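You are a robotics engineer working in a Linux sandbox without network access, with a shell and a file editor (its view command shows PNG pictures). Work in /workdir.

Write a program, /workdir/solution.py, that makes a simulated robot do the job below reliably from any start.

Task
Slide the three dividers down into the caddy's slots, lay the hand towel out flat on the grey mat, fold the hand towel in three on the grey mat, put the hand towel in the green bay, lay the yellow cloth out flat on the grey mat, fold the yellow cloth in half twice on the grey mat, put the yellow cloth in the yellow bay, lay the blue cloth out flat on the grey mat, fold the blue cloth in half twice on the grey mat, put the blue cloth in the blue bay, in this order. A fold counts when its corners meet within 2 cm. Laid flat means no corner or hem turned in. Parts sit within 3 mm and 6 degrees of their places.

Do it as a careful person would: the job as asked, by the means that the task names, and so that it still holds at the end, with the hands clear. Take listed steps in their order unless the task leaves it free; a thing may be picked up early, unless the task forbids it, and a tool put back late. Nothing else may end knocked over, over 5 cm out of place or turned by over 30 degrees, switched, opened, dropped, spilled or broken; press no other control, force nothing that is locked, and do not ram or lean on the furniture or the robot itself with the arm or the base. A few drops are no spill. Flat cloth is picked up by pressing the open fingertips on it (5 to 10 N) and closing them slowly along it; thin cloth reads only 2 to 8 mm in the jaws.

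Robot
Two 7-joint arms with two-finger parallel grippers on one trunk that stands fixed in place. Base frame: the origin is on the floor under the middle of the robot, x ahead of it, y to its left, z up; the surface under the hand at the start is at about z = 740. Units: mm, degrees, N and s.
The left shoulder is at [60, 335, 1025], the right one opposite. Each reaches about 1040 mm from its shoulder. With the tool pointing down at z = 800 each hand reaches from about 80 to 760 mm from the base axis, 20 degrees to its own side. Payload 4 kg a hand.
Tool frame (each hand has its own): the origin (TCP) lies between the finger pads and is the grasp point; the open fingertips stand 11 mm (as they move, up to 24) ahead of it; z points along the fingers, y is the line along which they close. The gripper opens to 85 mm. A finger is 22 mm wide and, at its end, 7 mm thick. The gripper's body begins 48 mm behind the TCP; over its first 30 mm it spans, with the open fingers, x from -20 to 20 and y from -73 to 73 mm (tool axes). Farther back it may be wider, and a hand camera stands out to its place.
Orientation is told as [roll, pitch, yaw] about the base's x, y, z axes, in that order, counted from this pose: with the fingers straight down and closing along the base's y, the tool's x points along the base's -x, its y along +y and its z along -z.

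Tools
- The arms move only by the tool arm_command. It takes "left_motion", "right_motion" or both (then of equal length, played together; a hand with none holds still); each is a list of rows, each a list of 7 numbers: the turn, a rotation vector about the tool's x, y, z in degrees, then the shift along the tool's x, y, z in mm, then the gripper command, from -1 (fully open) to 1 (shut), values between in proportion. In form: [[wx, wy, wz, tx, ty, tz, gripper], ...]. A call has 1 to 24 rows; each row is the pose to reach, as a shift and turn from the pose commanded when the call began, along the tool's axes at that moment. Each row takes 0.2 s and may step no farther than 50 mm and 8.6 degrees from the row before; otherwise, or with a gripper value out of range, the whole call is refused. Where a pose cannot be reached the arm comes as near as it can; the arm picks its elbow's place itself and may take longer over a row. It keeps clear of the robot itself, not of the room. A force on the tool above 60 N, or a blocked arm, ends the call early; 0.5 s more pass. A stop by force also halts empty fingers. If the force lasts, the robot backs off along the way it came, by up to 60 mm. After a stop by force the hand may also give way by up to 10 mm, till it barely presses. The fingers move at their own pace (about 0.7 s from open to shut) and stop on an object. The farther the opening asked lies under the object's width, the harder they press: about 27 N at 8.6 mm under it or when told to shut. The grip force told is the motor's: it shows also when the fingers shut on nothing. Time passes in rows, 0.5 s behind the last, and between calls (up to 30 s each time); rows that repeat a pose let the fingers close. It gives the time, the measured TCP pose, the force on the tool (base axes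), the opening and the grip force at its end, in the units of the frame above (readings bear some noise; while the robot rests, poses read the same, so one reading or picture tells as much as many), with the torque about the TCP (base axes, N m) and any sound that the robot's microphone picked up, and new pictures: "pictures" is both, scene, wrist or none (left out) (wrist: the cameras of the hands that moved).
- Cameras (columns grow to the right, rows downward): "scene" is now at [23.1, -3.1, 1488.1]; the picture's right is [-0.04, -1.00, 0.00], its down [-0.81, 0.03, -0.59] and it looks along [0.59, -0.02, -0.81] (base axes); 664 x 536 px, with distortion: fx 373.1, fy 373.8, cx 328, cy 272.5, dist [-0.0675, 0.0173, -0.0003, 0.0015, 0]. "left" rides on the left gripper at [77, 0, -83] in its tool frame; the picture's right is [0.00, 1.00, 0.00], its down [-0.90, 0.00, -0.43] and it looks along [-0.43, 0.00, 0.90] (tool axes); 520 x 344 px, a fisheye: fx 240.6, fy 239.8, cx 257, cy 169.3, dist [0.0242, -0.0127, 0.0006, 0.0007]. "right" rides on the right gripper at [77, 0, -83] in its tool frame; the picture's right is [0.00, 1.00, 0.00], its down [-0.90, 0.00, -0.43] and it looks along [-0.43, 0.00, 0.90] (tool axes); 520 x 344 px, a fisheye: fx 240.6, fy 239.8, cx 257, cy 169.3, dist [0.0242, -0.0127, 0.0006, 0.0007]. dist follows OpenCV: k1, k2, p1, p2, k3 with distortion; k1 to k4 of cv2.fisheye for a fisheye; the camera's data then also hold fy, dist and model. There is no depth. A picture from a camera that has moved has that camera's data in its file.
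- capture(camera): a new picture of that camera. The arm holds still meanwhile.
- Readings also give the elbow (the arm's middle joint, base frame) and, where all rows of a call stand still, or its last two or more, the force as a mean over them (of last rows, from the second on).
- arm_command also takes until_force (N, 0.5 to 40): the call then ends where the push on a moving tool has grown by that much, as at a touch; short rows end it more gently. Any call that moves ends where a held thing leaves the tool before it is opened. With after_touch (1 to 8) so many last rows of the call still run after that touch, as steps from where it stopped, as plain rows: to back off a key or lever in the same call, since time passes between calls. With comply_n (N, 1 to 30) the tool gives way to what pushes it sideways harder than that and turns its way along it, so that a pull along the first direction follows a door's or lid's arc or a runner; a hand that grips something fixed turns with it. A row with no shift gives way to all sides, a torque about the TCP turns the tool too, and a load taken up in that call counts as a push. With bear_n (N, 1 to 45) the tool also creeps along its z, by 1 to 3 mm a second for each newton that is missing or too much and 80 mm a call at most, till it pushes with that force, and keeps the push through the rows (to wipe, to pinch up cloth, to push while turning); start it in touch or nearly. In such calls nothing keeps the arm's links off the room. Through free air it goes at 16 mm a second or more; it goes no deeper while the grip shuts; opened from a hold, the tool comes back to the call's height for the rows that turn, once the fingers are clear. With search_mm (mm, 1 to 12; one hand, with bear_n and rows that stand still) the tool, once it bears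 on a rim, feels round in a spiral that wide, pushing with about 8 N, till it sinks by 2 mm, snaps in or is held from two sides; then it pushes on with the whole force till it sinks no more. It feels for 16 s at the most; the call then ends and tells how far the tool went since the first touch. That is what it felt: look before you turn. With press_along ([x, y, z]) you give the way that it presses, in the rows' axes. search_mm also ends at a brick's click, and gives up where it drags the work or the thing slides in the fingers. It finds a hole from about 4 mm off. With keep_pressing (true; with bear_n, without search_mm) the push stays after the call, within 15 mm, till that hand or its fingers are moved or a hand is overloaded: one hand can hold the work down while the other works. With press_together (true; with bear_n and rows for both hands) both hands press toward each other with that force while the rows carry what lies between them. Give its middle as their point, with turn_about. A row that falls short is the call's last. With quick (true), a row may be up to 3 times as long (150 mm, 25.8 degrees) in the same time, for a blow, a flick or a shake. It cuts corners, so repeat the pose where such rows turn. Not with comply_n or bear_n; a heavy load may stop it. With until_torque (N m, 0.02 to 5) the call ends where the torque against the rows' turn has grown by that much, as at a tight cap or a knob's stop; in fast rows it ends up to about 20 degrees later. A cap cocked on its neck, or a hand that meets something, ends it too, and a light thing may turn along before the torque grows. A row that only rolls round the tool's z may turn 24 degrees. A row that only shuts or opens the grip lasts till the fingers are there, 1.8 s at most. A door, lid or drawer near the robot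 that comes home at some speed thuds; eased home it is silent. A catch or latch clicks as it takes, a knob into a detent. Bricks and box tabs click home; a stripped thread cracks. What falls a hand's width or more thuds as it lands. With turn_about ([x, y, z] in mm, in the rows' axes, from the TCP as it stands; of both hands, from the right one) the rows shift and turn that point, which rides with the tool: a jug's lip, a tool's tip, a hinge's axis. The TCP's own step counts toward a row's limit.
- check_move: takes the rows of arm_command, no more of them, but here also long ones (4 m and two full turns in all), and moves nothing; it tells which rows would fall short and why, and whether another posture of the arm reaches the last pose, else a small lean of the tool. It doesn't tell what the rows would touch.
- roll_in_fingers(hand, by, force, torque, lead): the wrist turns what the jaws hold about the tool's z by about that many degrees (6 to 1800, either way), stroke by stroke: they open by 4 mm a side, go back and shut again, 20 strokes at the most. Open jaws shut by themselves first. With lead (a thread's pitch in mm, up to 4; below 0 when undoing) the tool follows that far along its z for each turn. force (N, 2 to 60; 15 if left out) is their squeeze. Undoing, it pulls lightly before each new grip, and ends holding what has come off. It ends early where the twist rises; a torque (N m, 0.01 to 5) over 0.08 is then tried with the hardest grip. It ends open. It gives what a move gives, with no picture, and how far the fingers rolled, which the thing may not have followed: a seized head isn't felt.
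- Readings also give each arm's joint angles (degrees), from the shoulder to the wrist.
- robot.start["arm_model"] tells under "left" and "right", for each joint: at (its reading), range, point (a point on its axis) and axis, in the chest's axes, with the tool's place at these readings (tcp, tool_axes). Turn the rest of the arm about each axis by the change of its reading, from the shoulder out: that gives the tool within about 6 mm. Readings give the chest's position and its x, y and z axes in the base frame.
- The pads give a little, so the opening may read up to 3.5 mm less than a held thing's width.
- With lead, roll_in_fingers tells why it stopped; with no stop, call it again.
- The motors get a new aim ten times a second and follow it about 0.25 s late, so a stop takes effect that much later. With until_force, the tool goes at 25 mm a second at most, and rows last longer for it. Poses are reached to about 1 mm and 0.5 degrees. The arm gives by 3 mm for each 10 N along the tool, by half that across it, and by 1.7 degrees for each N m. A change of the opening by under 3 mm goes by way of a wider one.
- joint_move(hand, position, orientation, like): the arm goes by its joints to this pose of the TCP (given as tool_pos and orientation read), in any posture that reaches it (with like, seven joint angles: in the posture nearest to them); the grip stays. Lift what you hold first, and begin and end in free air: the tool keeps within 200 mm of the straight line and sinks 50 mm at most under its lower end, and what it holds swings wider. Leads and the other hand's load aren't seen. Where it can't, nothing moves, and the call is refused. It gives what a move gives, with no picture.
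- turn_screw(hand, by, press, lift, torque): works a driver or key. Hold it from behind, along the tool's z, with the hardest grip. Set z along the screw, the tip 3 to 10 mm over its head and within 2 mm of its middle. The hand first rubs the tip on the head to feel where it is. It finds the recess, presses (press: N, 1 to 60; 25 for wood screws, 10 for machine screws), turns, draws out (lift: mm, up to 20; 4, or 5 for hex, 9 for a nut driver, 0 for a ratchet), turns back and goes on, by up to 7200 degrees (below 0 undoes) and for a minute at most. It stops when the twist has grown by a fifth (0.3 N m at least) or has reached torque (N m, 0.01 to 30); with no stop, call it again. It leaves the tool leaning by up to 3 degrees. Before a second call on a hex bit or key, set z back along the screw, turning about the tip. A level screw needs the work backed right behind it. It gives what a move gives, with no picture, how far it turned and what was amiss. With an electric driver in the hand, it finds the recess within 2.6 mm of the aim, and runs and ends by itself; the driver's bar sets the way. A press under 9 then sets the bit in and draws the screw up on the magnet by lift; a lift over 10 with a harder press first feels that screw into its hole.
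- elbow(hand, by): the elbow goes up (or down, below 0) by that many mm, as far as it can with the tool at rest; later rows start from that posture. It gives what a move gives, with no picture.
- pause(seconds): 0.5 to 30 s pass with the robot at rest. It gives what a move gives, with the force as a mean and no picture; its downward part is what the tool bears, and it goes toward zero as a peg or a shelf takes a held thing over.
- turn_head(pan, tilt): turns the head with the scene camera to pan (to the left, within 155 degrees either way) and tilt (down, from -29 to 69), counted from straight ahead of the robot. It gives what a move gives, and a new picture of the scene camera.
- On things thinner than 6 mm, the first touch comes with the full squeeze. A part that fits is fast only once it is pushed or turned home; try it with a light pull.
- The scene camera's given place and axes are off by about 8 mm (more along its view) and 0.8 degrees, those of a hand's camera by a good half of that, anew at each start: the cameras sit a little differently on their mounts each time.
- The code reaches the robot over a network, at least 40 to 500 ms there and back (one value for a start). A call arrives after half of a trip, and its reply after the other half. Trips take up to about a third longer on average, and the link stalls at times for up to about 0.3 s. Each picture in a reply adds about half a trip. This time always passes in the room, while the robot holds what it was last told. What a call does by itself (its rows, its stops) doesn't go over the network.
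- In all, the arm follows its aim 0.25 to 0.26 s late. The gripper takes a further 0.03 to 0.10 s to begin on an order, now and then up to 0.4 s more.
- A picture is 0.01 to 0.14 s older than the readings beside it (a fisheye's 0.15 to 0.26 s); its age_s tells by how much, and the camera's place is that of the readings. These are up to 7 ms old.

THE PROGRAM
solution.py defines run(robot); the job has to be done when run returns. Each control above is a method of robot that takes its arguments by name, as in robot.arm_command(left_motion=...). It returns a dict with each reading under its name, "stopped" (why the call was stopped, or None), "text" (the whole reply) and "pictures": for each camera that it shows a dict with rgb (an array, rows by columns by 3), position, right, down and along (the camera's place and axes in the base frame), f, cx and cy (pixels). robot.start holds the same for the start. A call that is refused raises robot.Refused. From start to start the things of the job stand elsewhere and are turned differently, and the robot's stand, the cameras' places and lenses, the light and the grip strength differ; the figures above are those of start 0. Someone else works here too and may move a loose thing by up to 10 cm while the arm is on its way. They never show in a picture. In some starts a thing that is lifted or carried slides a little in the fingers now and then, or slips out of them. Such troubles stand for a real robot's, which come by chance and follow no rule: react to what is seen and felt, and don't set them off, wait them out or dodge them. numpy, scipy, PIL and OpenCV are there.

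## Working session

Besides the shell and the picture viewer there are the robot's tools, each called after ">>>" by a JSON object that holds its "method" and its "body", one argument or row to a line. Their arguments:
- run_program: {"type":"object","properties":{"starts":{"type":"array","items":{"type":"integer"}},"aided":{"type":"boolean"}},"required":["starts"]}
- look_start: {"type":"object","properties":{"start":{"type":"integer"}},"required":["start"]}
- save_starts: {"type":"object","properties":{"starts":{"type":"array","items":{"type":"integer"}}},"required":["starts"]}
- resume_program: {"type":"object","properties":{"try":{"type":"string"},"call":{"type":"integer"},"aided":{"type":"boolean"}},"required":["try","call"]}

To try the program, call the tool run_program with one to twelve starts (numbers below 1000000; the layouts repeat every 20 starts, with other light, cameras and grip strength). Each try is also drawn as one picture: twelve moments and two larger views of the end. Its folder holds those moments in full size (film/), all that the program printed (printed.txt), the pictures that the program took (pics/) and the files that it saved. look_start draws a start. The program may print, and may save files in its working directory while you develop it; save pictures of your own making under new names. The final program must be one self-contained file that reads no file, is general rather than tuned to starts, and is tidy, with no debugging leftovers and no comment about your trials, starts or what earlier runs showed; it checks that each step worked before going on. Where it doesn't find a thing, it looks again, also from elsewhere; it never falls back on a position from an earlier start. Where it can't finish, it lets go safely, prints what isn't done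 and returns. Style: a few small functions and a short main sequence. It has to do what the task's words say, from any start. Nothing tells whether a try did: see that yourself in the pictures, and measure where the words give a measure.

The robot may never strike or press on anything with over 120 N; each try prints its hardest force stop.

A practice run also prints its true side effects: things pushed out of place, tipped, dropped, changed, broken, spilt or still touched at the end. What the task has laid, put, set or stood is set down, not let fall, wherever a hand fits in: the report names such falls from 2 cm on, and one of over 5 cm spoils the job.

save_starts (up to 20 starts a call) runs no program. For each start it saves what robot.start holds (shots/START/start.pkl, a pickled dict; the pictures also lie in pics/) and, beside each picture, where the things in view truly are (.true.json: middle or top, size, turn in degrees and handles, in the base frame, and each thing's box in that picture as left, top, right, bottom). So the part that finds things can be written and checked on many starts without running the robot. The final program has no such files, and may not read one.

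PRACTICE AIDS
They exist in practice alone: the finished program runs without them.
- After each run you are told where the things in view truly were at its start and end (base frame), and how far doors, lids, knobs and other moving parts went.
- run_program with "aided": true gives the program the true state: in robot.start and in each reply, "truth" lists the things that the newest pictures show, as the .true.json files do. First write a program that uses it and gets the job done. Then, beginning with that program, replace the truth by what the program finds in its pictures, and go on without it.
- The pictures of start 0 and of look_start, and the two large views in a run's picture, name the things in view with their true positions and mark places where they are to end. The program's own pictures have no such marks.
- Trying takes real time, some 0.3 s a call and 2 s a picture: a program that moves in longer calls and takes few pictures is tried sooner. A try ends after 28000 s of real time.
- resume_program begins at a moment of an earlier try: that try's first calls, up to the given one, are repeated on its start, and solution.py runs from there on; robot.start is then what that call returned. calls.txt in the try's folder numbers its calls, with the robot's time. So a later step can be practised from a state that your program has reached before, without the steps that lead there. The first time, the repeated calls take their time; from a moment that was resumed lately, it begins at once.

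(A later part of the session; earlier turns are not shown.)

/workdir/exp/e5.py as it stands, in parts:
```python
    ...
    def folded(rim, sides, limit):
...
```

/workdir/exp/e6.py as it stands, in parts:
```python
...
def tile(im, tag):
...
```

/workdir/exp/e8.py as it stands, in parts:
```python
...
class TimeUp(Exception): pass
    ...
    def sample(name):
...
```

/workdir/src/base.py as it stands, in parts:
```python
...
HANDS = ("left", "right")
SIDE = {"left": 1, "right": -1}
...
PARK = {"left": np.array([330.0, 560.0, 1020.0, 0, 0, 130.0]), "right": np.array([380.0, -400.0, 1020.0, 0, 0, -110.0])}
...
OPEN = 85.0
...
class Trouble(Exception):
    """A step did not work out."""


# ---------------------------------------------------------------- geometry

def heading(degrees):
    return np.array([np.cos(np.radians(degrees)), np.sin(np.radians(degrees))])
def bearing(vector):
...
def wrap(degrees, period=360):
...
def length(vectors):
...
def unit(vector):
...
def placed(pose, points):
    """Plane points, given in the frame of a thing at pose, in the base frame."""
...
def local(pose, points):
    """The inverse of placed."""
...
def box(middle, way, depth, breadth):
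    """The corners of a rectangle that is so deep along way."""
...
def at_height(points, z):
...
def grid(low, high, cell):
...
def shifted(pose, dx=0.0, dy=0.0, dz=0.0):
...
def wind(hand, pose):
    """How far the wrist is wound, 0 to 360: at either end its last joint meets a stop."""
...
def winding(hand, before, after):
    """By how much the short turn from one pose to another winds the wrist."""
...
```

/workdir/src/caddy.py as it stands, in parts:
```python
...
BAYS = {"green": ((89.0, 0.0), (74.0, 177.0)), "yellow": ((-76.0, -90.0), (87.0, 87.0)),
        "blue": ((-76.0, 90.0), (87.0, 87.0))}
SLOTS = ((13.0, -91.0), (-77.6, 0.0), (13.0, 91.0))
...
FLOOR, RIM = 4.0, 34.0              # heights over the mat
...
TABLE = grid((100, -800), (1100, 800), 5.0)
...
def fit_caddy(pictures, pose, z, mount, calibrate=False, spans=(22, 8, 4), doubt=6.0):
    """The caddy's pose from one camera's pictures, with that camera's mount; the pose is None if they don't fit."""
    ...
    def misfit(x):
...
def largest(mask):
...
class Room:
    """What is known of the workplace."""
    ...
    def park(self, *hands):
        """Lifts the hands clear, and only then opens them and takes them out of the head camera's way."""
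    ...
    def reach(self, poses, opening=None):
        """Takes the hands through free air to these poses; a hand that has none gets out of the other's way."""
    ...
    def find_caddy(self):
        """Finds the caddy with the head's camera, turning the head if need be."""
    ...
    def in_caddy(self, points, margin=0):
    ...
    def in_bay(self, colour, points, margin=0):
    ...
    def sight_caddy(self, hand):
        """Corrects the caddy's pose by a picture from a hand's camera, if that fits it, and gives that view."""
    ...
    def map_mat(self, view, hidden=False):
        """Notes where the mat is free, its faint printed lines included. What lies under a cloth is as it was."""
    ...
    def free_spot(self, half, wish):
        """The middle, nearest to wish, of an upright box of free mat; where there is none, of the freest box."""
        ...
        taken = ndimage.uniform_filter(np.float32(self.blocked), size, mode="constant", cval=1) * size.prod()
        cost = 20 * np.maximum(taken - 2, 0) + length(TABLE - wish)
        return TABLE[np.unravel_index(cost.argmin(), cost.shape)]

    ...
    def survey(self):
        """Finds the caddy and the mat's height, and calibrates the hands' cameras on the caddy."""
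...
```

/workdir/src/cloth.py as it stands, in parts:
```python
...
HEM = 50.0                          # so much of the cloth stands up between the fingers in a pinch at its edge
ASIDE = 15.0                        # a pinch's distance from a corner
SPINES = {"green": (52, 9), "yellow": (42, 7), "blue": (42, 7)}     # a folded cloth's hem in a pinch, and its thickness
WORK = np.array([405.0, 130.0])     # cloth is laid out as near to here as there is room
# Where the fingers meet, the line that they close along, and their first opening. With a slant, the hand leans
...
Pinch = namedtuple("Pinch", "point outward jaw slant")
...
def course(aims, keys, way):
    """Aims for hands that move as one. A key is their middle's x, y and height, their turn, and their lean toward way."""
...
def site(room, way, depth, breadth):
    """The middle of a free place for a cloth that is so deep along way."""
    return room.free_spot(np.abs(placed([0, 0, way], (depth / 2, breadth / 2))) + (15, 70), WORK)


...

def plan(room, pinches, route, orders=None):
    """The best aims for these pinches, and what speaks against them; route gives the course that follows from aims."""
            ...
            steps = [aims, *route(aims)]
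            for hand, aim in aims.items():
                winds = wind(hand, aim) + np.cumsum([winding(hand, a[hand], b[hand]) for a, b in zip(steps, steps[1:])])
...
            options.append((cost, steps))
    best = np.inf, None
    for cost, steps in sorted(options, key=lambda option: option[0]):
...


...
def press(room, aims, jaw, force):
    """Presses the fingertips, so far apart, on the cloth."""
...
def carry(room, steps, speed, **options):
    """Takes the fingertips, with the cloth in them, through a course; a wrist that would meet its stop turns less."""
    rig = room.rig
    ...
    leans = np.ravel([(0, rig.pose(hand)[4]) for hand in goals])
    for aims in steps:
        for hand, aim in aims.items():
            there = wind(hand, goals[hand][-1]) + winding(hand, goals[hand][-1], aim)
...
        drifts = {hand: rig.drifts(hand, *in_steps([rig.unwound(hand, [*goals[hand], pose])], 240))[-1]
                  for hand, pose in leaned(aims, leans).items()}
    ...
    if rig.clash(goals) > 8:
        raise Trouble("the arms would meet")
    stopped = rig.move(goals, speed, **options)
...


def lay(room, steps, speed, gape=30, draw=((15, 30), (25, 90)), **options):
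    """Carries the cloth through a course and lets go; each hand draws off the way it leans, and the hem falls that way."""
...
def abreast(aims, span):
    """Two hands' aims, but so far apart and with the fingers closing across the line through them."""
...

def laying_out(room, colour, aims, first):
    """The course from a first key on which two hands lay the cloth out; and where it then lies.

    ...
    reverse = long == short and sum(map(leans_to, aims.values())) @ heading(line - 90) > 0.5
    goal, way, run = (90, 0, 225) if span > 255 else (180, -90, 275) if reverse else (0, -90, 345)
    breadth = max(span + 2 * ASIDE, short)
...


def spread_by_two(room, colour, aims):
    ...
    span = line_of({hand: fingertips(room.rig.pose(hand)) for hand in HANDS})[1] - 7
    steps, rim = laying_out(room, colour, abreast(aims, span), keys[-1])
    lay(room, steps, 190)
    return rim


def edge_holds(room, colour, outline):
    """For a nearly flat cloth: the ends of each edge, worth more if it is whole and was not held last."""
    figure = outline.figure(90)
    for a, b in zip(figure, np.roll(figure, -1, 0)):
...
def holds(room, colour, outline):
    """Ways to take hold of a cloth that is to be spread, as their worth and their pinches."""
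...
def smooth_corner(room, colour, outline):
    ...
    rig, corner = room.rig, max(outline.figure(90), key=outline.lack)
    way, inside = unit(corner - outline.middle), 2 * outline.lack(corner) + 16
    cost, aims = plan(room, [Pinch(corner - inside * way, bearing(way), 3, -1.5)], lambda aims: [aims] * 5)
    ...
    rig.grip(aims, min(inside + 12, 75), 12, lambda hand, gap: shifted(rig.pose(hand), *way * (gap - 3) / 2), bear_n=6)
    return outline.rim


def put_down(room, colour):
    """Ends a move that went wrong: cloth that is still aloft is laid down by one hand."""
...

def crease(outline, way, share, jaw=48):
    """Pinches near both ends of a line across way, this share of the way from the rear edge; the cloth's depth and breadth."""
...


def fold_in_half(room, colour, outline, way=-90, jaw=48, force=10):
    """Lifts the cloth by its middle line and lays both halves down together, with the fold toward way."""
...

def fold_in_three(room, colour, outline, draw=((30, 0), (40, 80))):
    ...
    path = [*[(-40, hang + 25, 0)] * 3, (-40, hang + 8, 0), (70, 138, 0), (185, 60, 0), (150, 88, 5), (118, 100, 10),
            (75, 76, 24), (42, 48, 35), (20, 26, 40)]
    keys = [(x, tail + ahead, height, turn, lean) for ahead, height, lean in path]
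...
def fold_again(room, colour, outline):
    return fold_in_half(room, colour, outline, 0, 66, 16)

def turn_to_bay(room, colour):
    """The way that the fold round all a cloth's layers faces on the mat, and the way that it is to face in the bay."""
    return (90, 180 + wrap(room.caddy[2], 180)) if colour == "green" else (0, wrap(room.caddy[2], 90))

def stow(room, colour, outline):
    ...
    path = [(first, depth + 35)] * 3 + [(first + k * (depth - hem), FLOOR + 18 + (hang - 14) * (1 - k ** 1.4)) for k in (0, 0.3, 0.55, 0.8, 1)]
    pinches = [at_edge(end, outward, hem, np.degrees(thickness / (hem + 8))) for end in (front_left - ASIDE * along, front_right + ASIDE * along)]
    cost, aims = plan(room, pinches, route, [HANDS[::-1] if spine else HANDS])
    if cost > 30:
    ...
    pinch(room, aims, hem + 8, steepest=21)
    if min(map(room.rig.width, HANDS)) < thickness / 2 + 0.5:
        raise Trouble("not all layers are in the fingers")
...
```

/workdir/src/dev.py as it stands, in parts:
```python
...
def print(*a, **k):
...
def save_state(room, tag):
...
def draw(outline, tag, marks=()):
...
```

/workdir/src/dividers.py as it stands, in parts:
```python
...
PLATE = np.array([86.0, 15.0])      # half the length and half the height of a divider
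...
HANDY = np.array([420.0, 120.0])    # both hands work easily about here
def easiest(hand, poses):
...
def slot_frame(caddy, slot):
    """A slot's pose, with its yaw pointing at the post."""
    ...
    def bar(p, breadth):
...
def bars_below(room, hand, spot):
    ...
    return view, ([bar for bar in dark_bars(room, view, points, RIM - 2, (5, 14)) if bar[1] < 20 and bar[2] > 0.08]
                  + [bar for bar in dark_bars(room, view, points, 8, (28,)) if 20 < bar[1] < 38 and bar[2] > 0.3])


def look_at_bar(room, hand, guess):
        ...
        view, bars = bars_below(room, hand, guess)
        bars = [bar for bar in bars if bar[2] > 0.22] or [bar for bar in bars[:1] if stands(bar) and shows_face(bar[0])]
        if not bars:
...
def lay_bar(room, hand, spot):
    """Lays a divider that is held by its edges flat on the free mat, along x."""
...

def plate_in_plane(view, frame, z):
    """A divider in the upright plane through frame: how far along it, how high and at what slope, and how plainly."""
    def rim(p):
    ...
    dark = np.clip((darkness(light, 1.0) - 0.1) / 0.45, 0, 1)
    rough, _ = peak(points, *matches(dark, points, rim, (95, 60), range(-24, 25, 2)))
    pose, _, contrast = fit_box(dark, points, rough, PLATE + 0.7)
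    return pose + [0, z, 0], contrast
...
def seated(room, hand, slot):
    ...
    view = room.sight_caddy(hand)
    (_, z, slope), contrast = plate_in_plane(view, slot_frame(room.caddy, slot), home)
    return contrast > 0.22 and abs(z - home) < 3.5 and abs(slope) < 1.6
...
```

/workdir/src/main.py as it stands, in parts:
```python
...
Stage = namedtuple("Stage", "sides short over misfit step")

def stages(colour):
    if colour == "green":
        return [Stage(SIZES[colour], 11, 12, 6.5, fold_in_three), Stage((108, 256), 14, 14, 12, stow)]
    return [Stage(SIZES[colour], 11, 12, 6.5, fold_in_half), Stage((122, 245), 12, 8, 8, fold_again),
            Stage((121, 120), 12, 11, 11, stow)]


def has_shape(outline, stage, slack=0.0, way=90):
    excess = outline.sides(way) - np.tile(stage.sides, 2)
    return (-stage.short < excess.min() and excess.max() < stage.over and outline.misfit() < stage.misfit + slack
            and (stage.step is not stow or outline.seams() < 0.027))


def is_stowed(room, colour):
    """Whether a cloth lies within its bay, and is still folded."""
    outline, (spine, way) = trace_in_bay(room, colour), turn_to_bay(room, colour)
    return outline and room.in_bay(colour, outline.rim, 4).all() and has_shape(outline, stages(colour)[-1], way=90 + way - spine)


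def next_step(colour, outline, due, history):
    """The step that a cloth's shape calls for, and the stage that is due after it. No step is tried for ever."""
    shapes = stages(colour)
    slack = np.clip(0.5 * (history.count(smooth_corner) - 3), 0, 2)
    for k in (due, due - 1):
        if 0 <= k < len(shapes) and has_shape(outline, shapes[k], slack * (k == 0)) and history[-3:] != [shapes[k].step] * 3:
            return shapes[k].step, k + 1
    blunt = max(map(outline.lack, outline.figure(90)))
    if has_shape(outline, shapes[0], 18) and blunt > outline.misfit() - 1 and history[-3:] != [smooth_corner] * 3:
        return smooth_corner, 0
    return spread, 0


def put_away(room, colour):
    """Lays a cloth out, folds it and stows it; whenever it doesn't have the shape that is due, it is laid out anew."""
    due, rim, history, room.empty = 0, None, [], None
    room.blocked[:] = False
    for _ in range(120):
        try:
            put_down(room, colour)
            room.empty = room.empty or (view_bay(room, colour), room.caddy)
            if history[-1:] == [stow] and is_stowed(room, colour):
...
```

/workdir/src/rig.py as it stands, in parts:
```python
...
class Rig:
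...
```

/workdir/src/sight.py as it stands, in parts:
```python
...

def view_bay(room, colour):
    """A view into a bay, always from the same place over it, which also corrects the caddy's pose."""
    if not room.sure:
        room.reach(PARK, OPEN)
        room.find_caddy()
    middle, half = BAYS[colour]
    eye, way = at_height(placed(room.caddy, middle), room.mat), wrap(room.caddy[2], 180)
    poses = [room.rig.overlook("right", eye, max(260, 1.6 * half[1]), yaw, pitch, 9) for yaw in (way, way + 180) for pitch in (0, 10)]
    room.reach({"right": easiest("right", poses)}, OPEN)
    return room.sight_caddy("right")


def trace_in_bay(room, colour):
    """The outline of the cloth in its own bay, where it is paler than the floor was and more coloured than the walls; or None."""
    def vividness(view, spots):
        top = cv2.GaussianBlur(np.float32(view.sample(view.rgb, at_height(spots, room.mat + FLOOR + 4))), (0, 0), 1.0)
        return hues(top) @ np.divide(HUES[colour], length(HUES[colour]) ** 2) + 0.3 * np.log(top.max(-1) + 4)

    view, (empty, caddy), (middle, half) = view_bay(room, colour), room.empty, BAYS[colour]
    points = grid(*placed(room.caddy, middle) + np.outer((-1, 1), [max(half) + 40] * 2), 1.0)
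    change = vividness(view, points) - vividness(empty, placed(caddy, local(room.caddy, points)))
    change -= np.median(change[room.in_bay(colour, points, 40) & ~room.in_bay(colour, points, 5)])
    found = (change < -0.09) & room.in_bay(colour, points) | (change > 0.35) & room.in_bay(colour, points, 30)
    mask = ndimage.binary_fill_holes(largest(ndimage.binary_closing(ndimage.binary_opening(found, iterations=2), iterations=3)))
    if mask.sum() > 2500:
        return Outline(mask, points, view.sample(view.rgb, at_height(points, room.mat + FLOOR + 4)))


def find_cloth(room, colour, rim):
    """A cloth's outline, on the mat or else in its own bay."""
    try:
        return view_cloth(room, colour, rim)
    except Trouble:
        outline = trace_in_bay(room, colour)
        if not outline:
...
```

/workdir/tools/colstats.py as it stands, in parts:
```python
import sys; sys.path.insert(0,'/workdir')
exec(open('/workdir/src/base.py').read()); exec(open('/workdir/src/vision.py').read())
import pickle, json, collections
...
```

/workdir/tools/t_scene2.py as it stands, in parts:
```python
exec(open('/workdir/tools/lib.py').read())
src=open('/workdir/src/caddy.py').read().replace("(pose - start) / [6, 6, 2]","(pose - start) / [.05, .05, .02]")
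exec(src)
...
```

View /workdir/view/m.png

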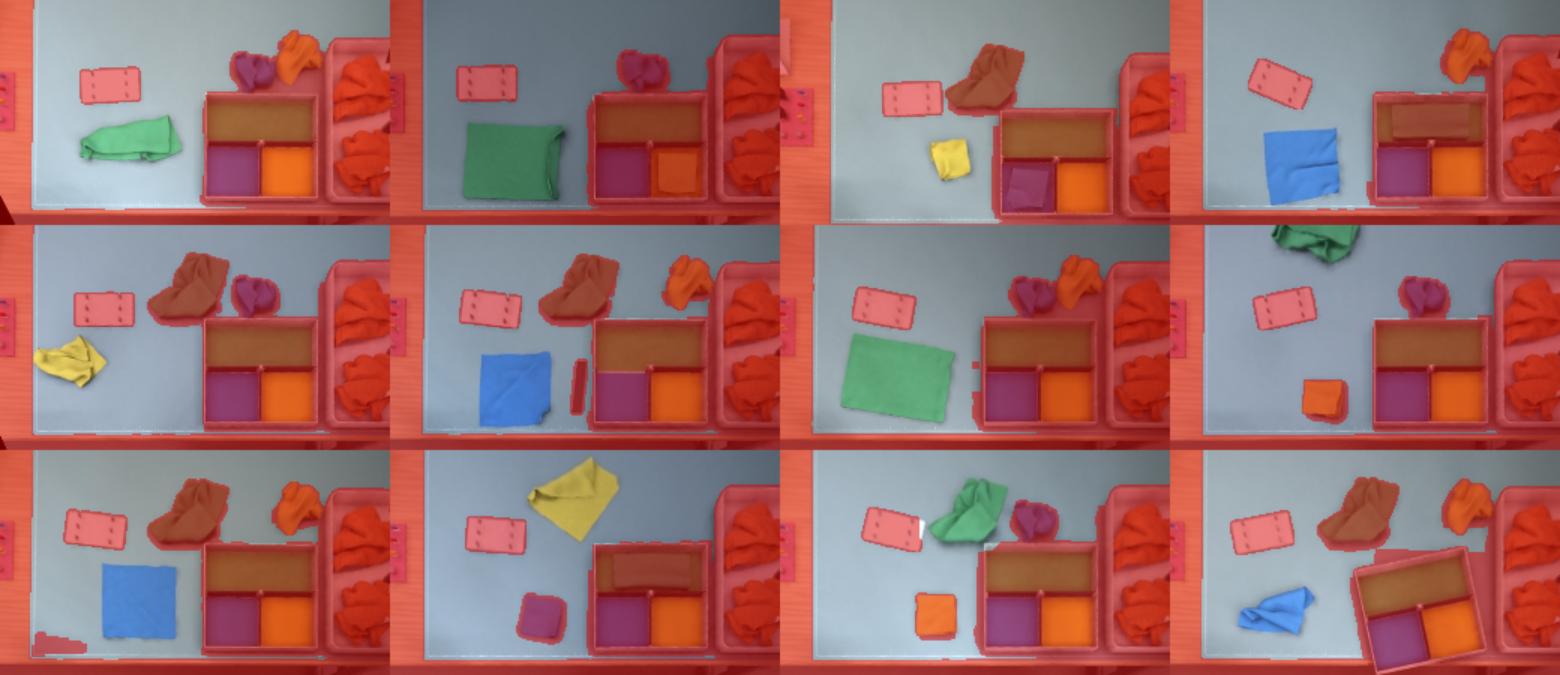

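```bash
cd /workdir && python3 - <<'EOF'
def sub(f,a,b,n=1):
    s=open(f).read(); assert s.count(a)>=1,(f,a); assert n!=1 or s.count(a)==1,(f,a,s.count(a)); open(f,'w').write(s.replace(a,b))
def between(f,a,b,new):
    s=open(f).read(); i=s.index(a); j=s.index(b,i); open(f,'w').write(s[:i]+new+s[j:])
sub('src/caddy.py','cost = 20 * np.maximum(taken - 2, 0) + length(TABLE - wish)','cost = 20 * np.maximum(taken - 2, 0) + length(TABLE - wish) + 10 * (TABLE[..., 0] - wish[0] - 150).clip(0)')
between('src/sight.py','def view_bay(','def find_cloth(','''def view_bay(room, colour):
    """A view into a bay, always from the same place over it, which also corrects the caddy's pose."""
    middle, half = BAYS[colour]
    for _ in range(2):
        if not room.sure:
            room.reach(PARK, OPEN)
            room.find_caddy()
        eye, way = at_height(placed(room.caddy, middle), room.mat), wrap(room.caddy[2], 180)
        poses = [room.rig.overlook("right", eye, max(260, 1.6 * half[1]), yaw, pitch, 9) for yaw in (way, way + 180) for pitch in (0, 10)]
        room.reach({"right": easiest("right", poses)}, OPEN)
        view = room.sight_caddy("right")
        if room.sure:
            break
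    return view


def trace_in_bay(room, colour):
    """The outline of the cloth in its own bay, or None. It is paler than the floor was, and its shadow is darker."""
    view, (empty, caddy), (middle, half) = view_bay(room, colour), room.empty[colour], BAYS[colour]
    points = grid(*placed(room.caddy, middle) + np.outer((-1, 1), [max(half) + 40] * 2), 1.0)
    now, before = (cv2.GaussianBlur(np.float32(seen.sample(seen.rgb, at_height(spots, room.mat + FLOOR + 8))), (0, 0), 1.0)
                   for seen, spots in ((view, points), (empty, placed(caddy, local(room.caddy, points)))))
    changes = (hues(before) - hues(now)) @ HUES[colour] / length(HUES[colour]) ** 2, np.log((now.max(-1) + 4) / (before.max(-1) + 4))
    inside = room.in_bay(colour, points)
    paler, lighter = (change - np.median(change[room.in_bay(colour, points, 30) & ~inside]) for change in changes)
    cloth = ndimage.binary_opening(inside & (paler > 0.14) & (paler + lighter.clip(None, 0) / 2 > 0.14), iterations=3)
    floor = ~inside | (paler + lighter < -0.12) & (paler < 0.25) | ndimage.binary_opening(paler < 0.02, iterations=2)
    picture = np.uint8(np.clip(128 + 200 * np.dstack([paler, lighter, paler + lighter]), 0, 255))
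    mask = ndimage.binary_closing(cv2.watershed(picture, np.int32(np.where(cloth, 2, floor))) == 2, iterations=3)
    if largest(mask).sum() > 2500:
        return Outline(ndimage.binary_fill_holes(largest(mask)), points, now)


''')
EOF
cat > /tmp/f3.py <<'EOF'
import sys
exec(open('/workdir/tools/inbay.py').read())
tiles=[]
for run in sys.argv[1:]:
  for name,colour,first,last in cases(run):
    room=room_of(name); (e,pe),(v,pv)=views(name,first,last); room.empty={colour:(e,pe)}; room.caddy=pv
    view_bay=lambda room,colour: v
    o=trace_in_bay(room,colour)
    if not o: print(name,last[0],None); continue
    print(name,last[0],colour,o.sides(),round(o.misfit(),1),round(o.seams(),3))
    points=o.grid; im=v.sample(v.rgb,at_height(points,room.mat+12))
    for q in o.rim[::3]: im[tuple(np.int32((q-points[0,0]).round()))]=(255,0,0)
    c=im.shape[0]//2; h=180 if colour=='green' else 110
    t=np.ascontiguousarray(im[c-110:c+110,c-h:c+h][::-1,::-1]); cv2.putText(t,name[-3:]+':%d'%last[0],(3,15),0,0.5,(255,0,0),1)
    tiles.append(np.pad(t,((0,0),(0,360-t.shape[1]),(0,0))))
tiles+=[tiles[0]*0]*(-len(tiles)%4)
cv2.imwrite('/workdir/view/m.png',np.vstack([np.hstack(tiles[i:i+4]) for i in range(0,len(tiles),4)])[...,::-1])
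EOF
python3 /tmp/f3.py 019
```

```text
019_start401 542 green [267.7 113.  256.4 102.7] 7.5 0.012
019_start402 553 yellow [118.7 119.7 125.  123.1] 3.0 0.011
019_start403 339 None
019_start403 452 blue [119.6 129.9 123.3 114.8] 15.8 0.019
019_start404 189 green [255.9 105.6 261.9 112.3] 5.6 0.011
019_start407 314 green [255.4 102.9 258.7 108.4] 4.2 0.015
019_start407 329 green [256.7 102.7 257.9 109. ] 3.8 0.016
019_start408 275 None
019_start409 463 None
019_start410 191 green [259.4 102.5 257.2 108.2] 4.8 0.01
019_start410 448 None
019_start411 247 None
019_start411 553 None
```

```bash
cd /workdir && python3 - <<'EOF'
def sub(f,a,b,n=1):
    s=open(f).read(); assert s.count(a)>=1,(f,a); assert n!=1 or s.count(a)==1,(f,a,s.count(a)); open(f,'w').write(s.replace(a,b))
def between(f,a,b,new):
    s=open(f).read(); i=s.index(a); j=s.index(b,i) if b else len(s); open(f,'w').write(s[:i]+new+s[j:])
D='src/dividers.py'; C='src/cloth.py'
sub(D,'if 20 < bar[1] < 38 and bar[2] > 0.3])','if 20 < bar[1] < 38\n                     and bar[2] > (0.17 if 28 < bar[1] < 31 else 0.3)])')
sub(D,'[bar for bar in bars if bar[2] > 0.22] or','[bar for bar in bars if bar[2] > 0.22 or bar[1] > 20] or')
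sub(D,'def plate_in_plane(view, frame, z):','def plate_in_plane(view, frame, z, play=160):')
sub(D,'''    rough, _ = peak(points, *matches(dark, points, rim, (95, 60), range(-24, 25, 2)))
''','''    scores, slopes = matches(dark, points, rim, (95, 60), range(-24, 25, 2))
    rough, _ = peak(points, scores - (np.abs(points[..., 0]) > play), slopes)
''')
sub(D,'plate_in_plane(view, slot_frame(room.caddy, slot), home)','plate_in_plane(view, slot_frame(room.caddy, slot), home, 8)')
sub('src/base.py','''    """A step did not work out."""
''','''    """A step did not work out."""


class Clash(Trouble):
    """A move was not made, as the arms would meet on it."""
''')
sub(C,'raise Trouble("the arms would meet")','raise Clash("the arms would meet")')
sub(C,'''ASIDE = 15.0                        # a pinch's distance from a corner
''','''ASIDE = 15.0                        # a pinch's distance from a corner
LOOSE = 22.0                        # and from the left end of a small folded cloth, where its layers lie loose
''')
sub(C,'"yellow": (42, 7), "blue": (42, 7)}','"yellow": (44, 7), "blue": (44, 7)}')
sub(C,'np.abs(placed([0, 0, way], (depth / 2, breadth / 2))) + (15, 70)','box((0, 0), way, depth, breadth).max(0) + (15, 70)')
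sub(C,'def laying_out(room, colour, aims, first):','def laying_out(room, colour, aims, first, ahead=False):')
sub(C,'(90, 0, 225) if span > 255 else (180','(90, 0, 225) if span > 255 or ahead else (180')
sub(C,'''    steps, rim = laying_out(room, colour, abreast(aims, span), keys[-1])
    lay(room, steps, 190)
    return rim
''','''    try:
        steps, rim = laying_out(room, colour, abreast(aims, span), keys[-1])
        lay(room, steps, 190)
    except Clash:
        steps, rim = laying_out(room, colour, abreast(aims, span), keys[-1], ahead=True)
        lay(room, steps, 190)
    return rim
''')
between(C,'    way, inside = unit(corner - outline.middle)','    return outline.rim\n\n\ndef put_down','''    way, inside, jaw = unit(corner - outline.middle), 1.5 * outline.lack(corner) + 12, 12
    cost, aims = plan(room, [Pinch(corner - inside * way, bearing(way), jaw, -2.7)], lambda aims: [aims] * 5)
    if cost > 30:
        raise Trouble("the cloth lies awkwardly")
    press(room, aims, jaw, 6)
    rig.grip(aims, min(jaw + inside + 10, 75), 11, lambda hand, gap: shifted(rig.pose(hand), *way * (gap - jaw) / 2), bear_n=6)
''')
between(C,'def crease(','def fold_in_half','''def near_ends(left, right):
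    """The places for two pinches on a line across a cloth."""
    way = unit(left - right)
    return left - (LOOSE if length(left - right) < 150 else ASIDE) * way, right + ASIDE * way


def crease(outline, way, share, jaw=48):
    """Pinches on a line across way, this share of the way from the rear edge; the cloth's depth and breadth."""
    rear_left, rear_right, front_right, front_left = outline.figure(way)
    left, right = rear_left + share * (front_left - rear_left), rear_right + share * (front_right - rear_right)
    pinches = [Pinch(point, bearing(left - right) - 90, jaw, 0) for point in near_ends(left, right)]
    return pinches, length(front_left + front_right - rear_left - rear_right) / 2, length(left - right)


''')
sub(C,'def fold_in_half(room, colour, outline, way=-90,','def fold_in_half(room, colour, outline, way=-83,')
sub(C,'fold_in_half(room, colour, outline, 0, 66, 16)','fold_in_half(room, colour, outline, 7, 66, 16)')
sub(C,'(75, 76, 24), (42, 48, 35), (20, 26, 40)]','(73, 76, 24), (38, 48, 35), (15, 26, 40)]')
sub(C,'else (0, wrap(room.caddy[2], 90))','else (7, wrap(room.caddy[2], 90) - 3 * (colour == "yellow"))')
sub(C,'for end in (front_left - ASIDE * along, front_right + ASIDE * along)]','for end in near_ends(front_left, front_right)]')
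sub(C,'[HANDS[::-1] if spine else HANDS]','[HANDS[::-1] if spine > 45 else HANDS]')
sub(C,'< thickness / 2 + 0.5:','< 0.53 * thickness:')
between('src/main.py','def stages(',None,'''def stages(colour):
    if colour == "green":
        return [Stage(SIZES[colour], 11, 12, 6.5, fold_in_three), Stage((108, 256), 14, 14, 12, stow)]
    return [Stage(SIZES[colour], 11, 12, 6.5, fold_in_half), Stage((122, 245), 12, 8, 8, fold_again),
            Stage((121, 120), 12, 11, 10, stow)]


def has_shape(outline, stage, slack=0.0, way=90):
    """Whether a cloth has a stage's sides and straight edges, and no layer of a folded one lags far behind."""
    excess = outline.sides(way) - np.tile(stage.sides, 2)
    return (-stage.short - slack / 3 < excess.min() and excess.max() < stage.over + slack / 3
            and outline.misfit() < stage.misfit + slack and (min(stage.sides) > 200 or outline.seams() < 0.027 + slack / 1000))


def is_stowed(room, colour, slack):
    """Whether a cloth lies within its bay, and is still folded."""
    outline, (spine, way) = trace_in_bay(room, colour), turn_to_bay(room, colour)
    return outline and has_shape(outline, stages(colour)[-1], slack, 90 + way - spine)


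def next_step(colour, outline, due, tried, slack):
    """The step that a cloth's shape calls for, and the stage that is due after it. No step is tried for ever."""
    shapes = stages(colour)
    for k in (due, due - 1):
        if 0 <= k < len(shapes) and has_shape(outline, shapes[k], slack * (k == 0)) and tried.count(shapes[k].step) < 3:
            return shapes[k].step, k + 1
    blunt = max(map(outline.lack, outline.figure(90)))
    if has_shape(outline, shapes[0], 10) and blunt > max(outline.misfit() - 1, 6) and tried.count(smooth_corner) < 3:
        return smooth_corner, 0
    return spread, 0


def put_away(room, colour):
    """Lays a cloth out, folds it and stows it; whenever it doesn't have the shape that is due, it is laid out anew."""
    due, rim, tried = 0, None, []
    room.blocked[:] = False
    for attempt in range(120):
        try:
            put_down(room, colour)
            if colour not in room.empty:
                room.empty[colour] = view_bay(room, colour), room.caddy
            elif tried[-1:] in ([], [stow]) and is_stowed(room, colour, 1 if tried else 6):
                return
            outline = find_cloth(room, colour, rim)
            step, due = next_step(colour, outline, due, tried, np.clip(attempt / 8 - 1.5, 0, 1.5))
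            tried = [step] + tried[:0] if step is spread else tried + [step]
            rim, room.setbacks = step(room, colour, outline), 0
        except Trouble as trouble:
            rim, room.setbacks = None, min(room.setbacks + 1, 4)
            print("Trying again:", trouble)
    raise Trouble("there were too many attempts")


def let_go(room):
    """Sets down whatever is still held, and takes the hands clear."""
    holders = [hand for hand in HANDS if room.rig.holds(hand)]
    with suppress(Trouble):
        if holders[1:]:
            room.rig.grip(holders[1:], 45)
            room.park(*holders[1:])
        if holders:
            lay_bar(room, holders[0], room.free_spot((125, 70), HANDY))
        room.park(*HANDS)


def run(robot):
    room = Room(Rig(robot))
    jobs = [(f"fitting divider {number}", fit_divider, slot) for number, slot in enumerate(SLOTS, 1)]
    jobs += [(f"folding and stowing {name}", put_away, colour) for colour, name in NAMES.items()]
    jobs += [(f"the last check of {NAMES[colour]}", put_away, colour) for colour in ("green", "yellow")]
    try:
        room.survey()
        while jobs:
            name, job, thing = jobs[0]
            job(room, thing)
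            print("Done:", name)
            jobs.pop(0)
    except (Trouble, robot.Refused) as trouble:
        print(f"Stopped, as {trouble}. Not done:", "; ".join(job[0] for job in jobs))
    finally:
        let_go(room)
''')
sub('src/main.py','[step] + tried[:0] if step is spread','[step] if step is spread')
EOF
cat > /tmp/f6.py <<'EOF'
import re
exec(open('/workdir/tools/lib.py').read())
for run in ('018','019'):
  for d in sorted(glob.glob('/workdir/runs/%s_start*'%run)):
    name=d.split('/')[-1]
    if not os.path.exists(d+'/state_survey.pkl'): continue
    room=room_of(name); log=open(d+'/log.txt').read(); k=0; out=[]
    if name.endswith('412'): continue
    for m in re.finditer(r'\[(\d+) [^\n]*\] seated (\w+)',log):
        cam,p,mount,*_=raw(name,int(m[1])); pose,_=fit_caddy([p],room.caddy,room.mat+FLOOR,mount); pose=room.caddy if pose is None else pose
        v=View(p,mount); home=room.mat+FLOOR+PLATE[1]
        (a,z,s),c=plate_in_plane(v,slot_frame(pose,SLOTS[k]),home,8); out.append('%s a%.0f z%.1f s%.1f c%.2f'%(m[2][0],a,z-home,s,c))
        if k==0:
            (a,z,s),c=plate_in_plane(v,slot_frame(pose,SLOTS[2]),home,8); out.append('(neg a%.0f z%.0f s%.0f c%.2f)'%(a,z-home,s,c))
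        k+=m[2]=='True'
    if out: print(name[-3:],' | '.join(out))
EOF
python3 /tmp/f6.py
```

```text
401 T a-0 z0.6 s-0.0 c0.36 | (neg a-4 z-22 s5 c0.15) | T a-0 z-1.2 s1.0 c0.50 | T a-1 z-1.0 s-0.5 c0.40
402 T a7 z-1.4 s-0.0 c0.37 | (neg a10 z-10 s1 c0.14) | T a-7 z-2.0 s0.6 c0.48 | T a-7 z-1.2 s0.6 c0.33
403 T a-1 z-0.5 s-0.1 c0.40 | (neg a9 z-13 s3 c0.13) | T a-7 z-1.2 s0.4 c0.51 | T a-7 z-0.5 s0.1 c0.38
404 T a-1 z-0.3 s-0.2 c0.44 | (neg a-14 z33 s5 c0.02) | T a-8 z-1.4 s1.1 c0.50 | T a-7 z-0.4 s0.0 c0.45
405 T a-2 z0.2 s-0.2 c0.37 | (neg a8 z1 s-2 c0.13) | T a1 z-0.6 s0.0 c0.54 | T a-8 z0.0 s0.0 c0.36
406 T a-1 z0.0 s-0.0 c0.35 | (neg a-4 z-7 s0 c0.16) | T a-7 z-0.9 s0.8 c0.54
407 T a-1 z-0.5 s-0.1 c0.36 | (neg a-4 z-1 s2 c0.11) | T a-7 z-1.4 s1.0 c0.49 | T a7 z-0.0 s-0.0 c0.43
408 T a-1 z0.2 s-0.3 c0.35 | (neg a8 z-4 s-3 c0.13) | T a1 z-0.7 s0.2 c0.52 | T a-3 z1.5 s0.3 c0.30
409 T a-0 z1.1 s-0.4 c0.35 | (neg a11 z-17 s2 c0.12) | T a-7 z-0.8 s0.8 c0.53 | T a-1 z-0.8 s-0.3 c0.38
410 T a-1 z-0.4 s-0.0 c0.34 | (neg a9 z-9 s1 c0.13) | T a-8 z-1.7 s1.0 c0.51 | T a-8 z-0.4 s-0.0 c0.33
411 T a7 z0.2 s-0.2 c0.47 | (neg a-2 z8 s-3 c0.16) | T a-6 z-1.0 s0.5 c0.50 | T a8 z-0.8 s0.2 c0.43
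```

```bash
cd /workdir && cat > exp/e9.py <<'EOF'
CAP = [2900]
class TimeUp(Exception): pass
_view_cloth = view_cloth
def view_cloth(room, colour, rim=None, lowest=320):
    if _clock[0] > CAP[0] + 150 or _clock[0] > CAP[0] and not TAG[0].startswith(("F", "S")): raise TimeUp
    o = _view_cloth(room, colour, rim, lowest)
    print("SEEN", colour, "after", TAG[0], o.sides(), "misfit", round(o.misfit(), 1), "share", round(o.area / SIZES[colour].prod(), 3), "at", o.middle.round(),
          "seams %.3f" % o.seams(), "lacks", [round(o.lack(c)) for c in o.figure(90)])
    TAG[0] = "-"
    return o
_is_stowed = is_stowed
def is_stowed(room, colour, slack):
    ok = _is_stowed(room, colour, slack); print("STOWED" if ok else "NOT-STOWED", colour); TAG[0] = "-"
    return ok
def tagged(name, tag):
    f = globals()[name]
    def g(room, colour, outline, *a, **k):
        if TAG[0] == "-" or tag == "fetch":
            TAG[0] = tag(colour, outline) if callable(tag) else tag
            if tag == "R s": draw(outline, "R")
        return f(room, colour, outline, *a, **k)
    globals()[name] = g
tagged("fold_in_half", "F1"); tagged("fold_again", "F2"); tagged("fold_in_three", "F3"); tagged("fetch", "fetch"); tagged("stow", "SR"); tagged("smooth_corner", "R s")
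tagged("spread", lambda c, o: "sp A" if o.area / SIZES[c].prod() > 0.86 and o.misfit() < 30 else "spread")
_survey = Room.survey
def survey(self):
    _survey(self); save_state(self, "survey")
Room.survey = survey
_fit_divider = fit_divider
def fit_divider(room, slot):
    _fit_divider(room, slot)
    if len(room.filled) == 3: print("DIVIDERS DONE")
def dev(robot):
    try: whole(robot)
    except TimeUp: print("time up")
EOF
cat build.sh; sed -i 's/^def run(robot):\n    try:/XX/' src/dev.py; python3 - <<'EOF'
s=open('/workdir/src/dev.py').read()
if 'whole = ' not in s:
    s=s.replace('def run(robot):\n    try:\n        dev(','whole = globals().get("run")\ndef run(robot):\n    try:\n        dev(')
    open('/workdir/src/dev.py','w').write(s)
EOF
./build.sh e9.py
cat > /tmp/d6.py <<'EOF'
room.filled=list(SLOTS)
def seen(c):
    o=shape(c); hover(room,o.rim,30); return o
_p2=pinch
def pinch(room,aims,*a,**k):
    _p2(room,aims,*a,**k); builtins.print('     pinch',[(h[0],room.rig.pose(h)[[0,1,4,5]].round().tolist(),round(room.rig.last[h+'_joint angles'][6])) for h in aims])
_g=Rig.grip
_l2=lay
def lay(room,steps,*a,**k):
    c=carry
    def cc(room,steps,*a,**k):
        r=c(room,steps,*a,**k); builtins.print('     end  ',[(h[0],room.rig.pose(h).round().tolist(),round(room.rig.last[h+'_joint angles'][6])) for h in steps[0]]); return r
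    globals()['carry']=cc
    try: _l2(room,steps,*a,**k)
    finally: globals()['carry']=c
for dx,turn in ((0,0),(-50,0),(0,12),(0,-12)):
    room.caddy=np.array([442+dx,-165+dx,turn],float); room.map_mat(View(scene[1])); room.blocked[(TABLE[...,0]<575)&(TABLE[...,0]>255+dx)&(TABLE[...,1]>-60)&(TABLE[...,1]<500)]=False; room.blocked|=room.in_caddy(TABLE,3)
    builtins.print('caddy',room.caddy)
    trial('F1',fold_in_half,room,'blue',seen(box((405,235+dx),5,245,245)))
    trial('F2',fold_again,room,'blue',seen(box((405,190+dx),7,245,122)))
    for col in ('yellow','blue'): trial('stow '+col,stow,room,col,seen(box((405,175+dx),7,122,122)))
    if dx==0==turn:
        trial('F3',fold_in_three,room,'green',seen(box((405,290),2,246,346)))
        trial('stow towel',stow,room,'green',seen(box((405,205),2,250,110)))
        trial('smooth',smooth_corner,room,'blue',seen(box((405,235),5,245,245)))
EOF
python3 tools/dry.py /tmp/d6.py 2>&1 | cut -c1-200
```

```text
#!/bin/bash
# usage: build.sh experiment.py   (dev build)  |  build.sh (final build)
cd /workdir/src
parts=""; for f in base vision rig caddy dividers sight cloth main; do [ -f $f.py ] && parts="$parts $f.py"; done
if [ -n "$1" ]; then cat $parts dev.py ../exp/$1 > ../solution.py; else cat $parts > ../solution.py; fi
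python3 -m py_compile ../solution.py && wc -l ../solution.py
1939 ../solution.py
caddy [ 442. -165.    0.]
     pinch [('l', [512.0, 244.0, 0.0, -175.0], -21), ('r', [298.0, 226.0, 1.0, 5.0], 105)]
     end   [('l', [518.0, 130.0, 778.0, -30.0, 0.0, -173.0], -52), ('r', [304.0, 105.0, 778.0, 27.0, 0.0, 7.0], 123)]
F1 (array([276.,  89.]), array([534., 241.])) overlap -20 robot s 24 cpu 1.2
     pinch [('l', [400.0, 233.0, -12.0, -83.0], -69), ('r', [411.0, 139.0, -12.0, 97.0], -110)]
     end   [('l', [438.0, 212.0, 777.0, -29.0, -14.0, -83.0], -81), ('r', [450.0, 118.0, 777.0, 29.0, -14.0, 97.0], -107)]
F2 (array([337.,  92.]), array([473., 228.])) overlap -7 robot s 27 cpu 3.5
     pinch [('l', [424.0, 222.0, -13.0, -83.0], -79), ('r', [435.0, 127.0, -11.0, 97.0], -112)]
     end   [('l', [407.0, -210.0, 783.0, -27.0, -13.0, -93.0], -122), ('r', [402.0, -304.0, 783.0, 27.0, -13.0, 87.0], -68)]
stow yellow None overlap -4 robot s 41 cpu 3.2
     pinch [('l', [424.0, 222.0, -13.0, -83.0], -80), ('r', [435.0, 127.0, -11.0, 97.0], -112)]
     end   [('l', [404.0, -28.0, 783.0, -27.0, -13.0, -90.0], -103), ('r', [404.0, -122.0, 783.0, 27.0, -13.0, 90.0], -86)]
stow blue None overlap -4 robot s 39 cpu 2.1
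     pinch [('r', [299.0, 224.0, 0.0, 2.0], 101), ('l', [514.0, 232.0, 0.0, -178.0], -19)]
     end   [('r', [297.0, 124.0, 786.0, 35.0, 0.0, 0.0], 113), ('l', [513.0, 124.0, 786.0, -34.0, 0.0, -180.0], -50)]
F3 (array([282., 122.]), array([528., 238.])) overlap -10 robot s 29 cpu 1.8
stow towel TROUBLE the arms are in each other's way overlap -99 robot s 9 cpu 0.9
smooth (array([272., 102.]), array([537., 367.])) overlap -99 robot s 12 cpu 0.2
caddy [ 392. -215.    0.]
     pinch [('r', [512.0, 194.0, 0.0, 5.0], 124), ('l', [298.0, 176.0, 0.0, 5.0], 124)]
     end   [('r', [517.0, 96.0, 778.0, 27.0, -0.0, 7.0], 136), ('l', [304.0, 70.0, 778.0, 27.0, -0.0, 7.0], 97)]
F1 (array([276.,  54.]), array([534., 206.])) overlap -25 robot s 20 cpu 1.2
     pinch [('l', [400.0, 183.0, -12.0, -83.0], -61), ('r', [411.0, 89.0, -12.0, 97.0], -106)]
     end   [('l', [438.0, 182.0, 777.0, -29.0, -14.0, -83.0], -75), ('r', [450.0, 88.0, 777.0, 29.0, -14.0, 97.0], -104)]
F2 (array([337.,  62.]), array([473., 198.])) overlap -7 robot s 27 cpu 2.3
     pinch [('l', [423.0, 176.0, 23.0, 97.0], 123), ('r', [435.0, 73.0, -21.0, 97.0], -102)]
     end   [('l', [356.0, -257.0, 782.0, 24.0, 22.0, 87.0], 66), ('r', [352.0, -358.0, 781.0, 27.0, -25.0, 87.0], -59)]
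stow yellow None overlap -3 robot s 39 cpu 2.3
     pinch [('l', [424.0, 172.0, -15.0, -83.0], -85), ('r', [435.0, 78.0, -9.0, 97.0], -114)]
     end   [('l', [354.0, -78.0, 783.0, -27.0, -13.0, -90.0], -111), ('r', [354.0, -172.0, 783.0, 27.0, -13.0, 90.0], -86)]
stow blue None overlap -4 robot s 39 cpu 3.0
caddy [ 442. -165.   12.]
     pinch [('l', [512.0, 244.0, 0.0, -175.0], -25), ('r', [298.0, 226.0, 1.0, 5.0], 104)]
     end   [('l', [518.0, 155.0, 778.0, -30.0, 0.0, -173.0], -54), ('r', [304.0, 129.0, 778.0, 29.0, -0.0, 7.0], 122)]
F1 (array([276., 114.]), array([534., 266.])) overlap -22 robot s 24 cpu 1.4
     pinch [('l', [400.0, 233.0, -12.0, -83.0], -74), ('r', [411.0, 139.0, -12.0, 97.0], -110)]
     end   [('l', [428.0, 222.0, 777.0, -29.0, -14.0, -83.0], -82), ('r', [440.0, 128.0, 777.0, 29.0, -14.0, 97.0], -108)]
F2 (array([327., 102.]), array([463., 238.])) overlap -7 robot s 27 cpu 3.3
     pinch [('l', [423.0, 226.0, 23.0, 97.0], 117), ('r', [435.0, 123.0, -21.0, 97.0], -99)]
     end   [('l', [415.0, -213.0, 782.0, 24.0, 22.0, 99.0], 64), ('r', [432.0, -313.0, 781.0, 27.0, -25.0, 99.0], -54)]
stow yellow None overlap -3 robot s 38 cpu 3.1
     pinch [('l', [423.0, 226.0, 23.0, 97.0], 124), ('r', [435.0, 123.0, -21.0, 97.0], -102)]
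     end   [('l', [375.0, -36.0, 782.0, 24.0, 22.0, 102.0], 94), ('r', [397.0, -135.0, 781.0, 27.0, -25.0, 102.0], -71)]
stow blue None overlap -3 robot s 35 cpu 2.3
caddy [ 442. -165.  -12.]
     pinch [('l', [512.0, 244.0, 0.0, -175.0], -2), ('r', [298.0, 226.0, 1.0, 5.0], 104)]
     end   [('l', [518.0, 160.0, 778.0, -30.0, 0.0, -173.0], -37), ('r', [304.0, 134.0, 778.0, 30.0, 0.0, 7.0], 122)]
F1 (array([276., 119.]), array([534., 271.])) overlap -7 robot s 26 cpu 1.3
     pinch [('l', [400.0, 233.0, -12.0, -83.0], -58), ('r', [411.0, 139.0, -12.0, 97.0], -110)]
     end   [('l', [448.0, 237.0, 777.0, -29.0, -14.0, -83.0], -73), ('r', [460.0, 143.0, 777.0, 29.0, -14.0, 97.0], -111)]
F2 (array([347., 117.]), array([483., 253.])) overlap -7 robot s 28 cpu 3.3
     pinch [('l', [424.0, 222.0, -13.0, -83.0], -83), ('r', [435.0, 127.0, -11.0, 97.0], -110)]
     end   [('l', [398.0, -202.0, 783.0, -27.0, -13.0, -105.0], -117), ('r', [374.0, -293.0, 783.0, 27.0, -13.0, 75.0], -69)]
stow yellow None overlap -4 robot s 42 cpu 3.1
     pinch [('l', [424.0, 222.0, -13.0, -83.0], -78), ('r', [435.0, 127.0, -11.0, 97.0], -109)]
     end   [('l', [434.0, -23.0, 783.0, -27.0, -13.0, -102.0], -96), ('r', [414.0, -115.0, 783.0, 27.0, -13.0, 78.0], -88)]
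stow blue None overlap -4 robot s 40 cpu 3.2
```

```bash
cd /workdir && python3 - <<'EOF'
def sub(f,a,b,n=1):
    s=open(f).read(); assert s.count(a)>=1,(f,a); assert n!=1 or s.count(a)==1,(f,a,s.count(a)); open(f,'w').write(s.replace(a,b))
C='src/cloth.py'
sub(C,'''def plan(room, pinches''','''def ease(steps):
    """Turns a hand less wherever its wrist would meet its stop on a course. Tells by how much at the most."""
    most = 0
    for before, aims in zip(steps, steps[1:]):
        for hand, aim in aims.items():
            there = wind(hand, before[hand]) + winding(hand, before[hand], aim)
            excess = there - np.clip(there, 36, 342)
            aim[5] -= SIDE[hand] * excess
            most = max(most, abs(excess))
    return most


def plan(room, pinches''')
sub(C,'''            for hand, aim in aims.items():
                winds = wind(hand, aim) + np.cumsum([winding(hand, a[hand], b[hand]) for a, b in zip(steps, steps[1:])])
                cost += max(np.abs(winds - 189).max() - 151, 0) / 2
            options.append((cost, steps))
''','''            options.append((cost + (ease(steps) / 8) ** 1.5, steps))
''')
sub(C,'''    """Takes the fingertips, with the cloth in them, through a course; a wrist that would meet its stop turns less."""''','''    """Takes the fingertips, with the cloth in them, through a course."""''')
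sub(C,'''    for aims in steps:
        for hand, aim in aims.items():
            there = wind(hand, goals[hand][-1]) + winding(hand, goals[hand][-1], aim)
            aim[5] += SIDE[hand] * (np.clip(there, 36, 342) - there)
''','''    ease([{hand: rig.pose(hand) for hand in goals}, *steps])
    for aims in steps:
''')
EOF
./build.sh e9.py; python3 tools/dry.py /tmp/d6.py 2>&1 | grep -A3 -B0 "^F3\|^F2" | cut -c1-200; grep ROUTE /tmp/dry_start208/log.txt
```

```text
1946 ../solution.py
F2 (array([337.,  92.]), array([473., 228.])) overlap -7 robot s 27 cpu 3.6
     pinch [('l', [424.0, 222.0, -13.0, -83.0], -79), ('r', [435.0, 127.0, -11.0, 97.0], -112)]
     end   [('l', [407.0, -210.0, 783.0, -27.0, -13.0, -93.0], -122), ('r', [402.0, -304.0, 783.0, 27.0, -13.0, 87.0], -68)]
stow yellow None overlap -4 robot s 41 cpu 3.3
--
F3 (array([282., 122.]), array([528., 238.])) overlap -10 robot s 29 cpu 1.8
stow towel TROUBLE the arms are in each other's way overlap -99 robot s 9 cpu 1.0
smooth (array([272., 102.]), array([537., 367.])) overlap -99 robot s 12 cpu 0.3
caddy [ 392. -215.    0.]
--
F2 (array([337.,  62.]), array([473., 198.])) overlap -7 robot s 27 cpu 3.3
     pinch [('l', [424.0, 172.0, -15.0, -83.0], -86), ('r', [435.0, 78.0, -9.0, 97.0], -116)]
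     end   [('l', [357.0, -260.0, 783.0, -27.0, -13.0, -93.0], -129), ('r', [352.0, -354.0, 783.0, 28.0, -13.0, 87.0], -71)]
stow yellow None overlap -4 robot s 41 cpu 3.4
--
F2 (array([327., 102.]), array([463., 238.])) overlap -7 robot s 27 cpu 3.6
     pinch [('l', [424.0, 222.0, -13.0, -83.0], -82), ('r', [435.0, 127.0, -11.0, 97.0], -110)]
     end   [('l', [417.0, -217.0, 783.0, -26.0, -14.0, -86.0], -127), ('r', [432.0, -310.0, 783.0, 27.0, -15.0, 99.0], -62)]
stow yellow None overlap -4 robot s 41 cpu 3.3
--
F2 (array([347., 117.]), array([483., 253.])) overlap -7 robot s 26 cpu 3.3
     pinch [('l', [424.0, 222.0, -13.0, -83.0], -80), ('r', [435.0, 127.0, -11.0, 97.0], -110)]
     end   [('l', [398.0, -202.0, 783.0, -27.0, -13.0, -105.0], -115), ('r', [374.0, -293.0, 783.0, 27.0, -13.0, 75.0], -69)]
stow yellow None overlap -4 robot s 42 cpu 3.4
[73 211s r18] ROUTE 18 [[330.0, 560.0, 1020.0, 0.0, 0.0, 130.0], [499.0, -165.0, 941.0, 0.0, 0.0, -180.0]] {'left': [512.0, 245.0, 826.0, 9.0, 1.0, -178.0], 'right': [295.0, 237.0, 826.0, 9.0, -4.0, -178.0]}
[74 215s r19] ROUTE 13 [[330.0, 560.0, 1020.0, 0.0, 0.0, 130.0], [380.0, -400.0, 1020.0, 0.0, 0.0, -110.0]] {'left': [512.0, 245.0, 826.0, 9.0, 1.0, -178.0], 'right': [295.0, 237.0, 826.0, 9.0, -4.0, -178.0]}
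```

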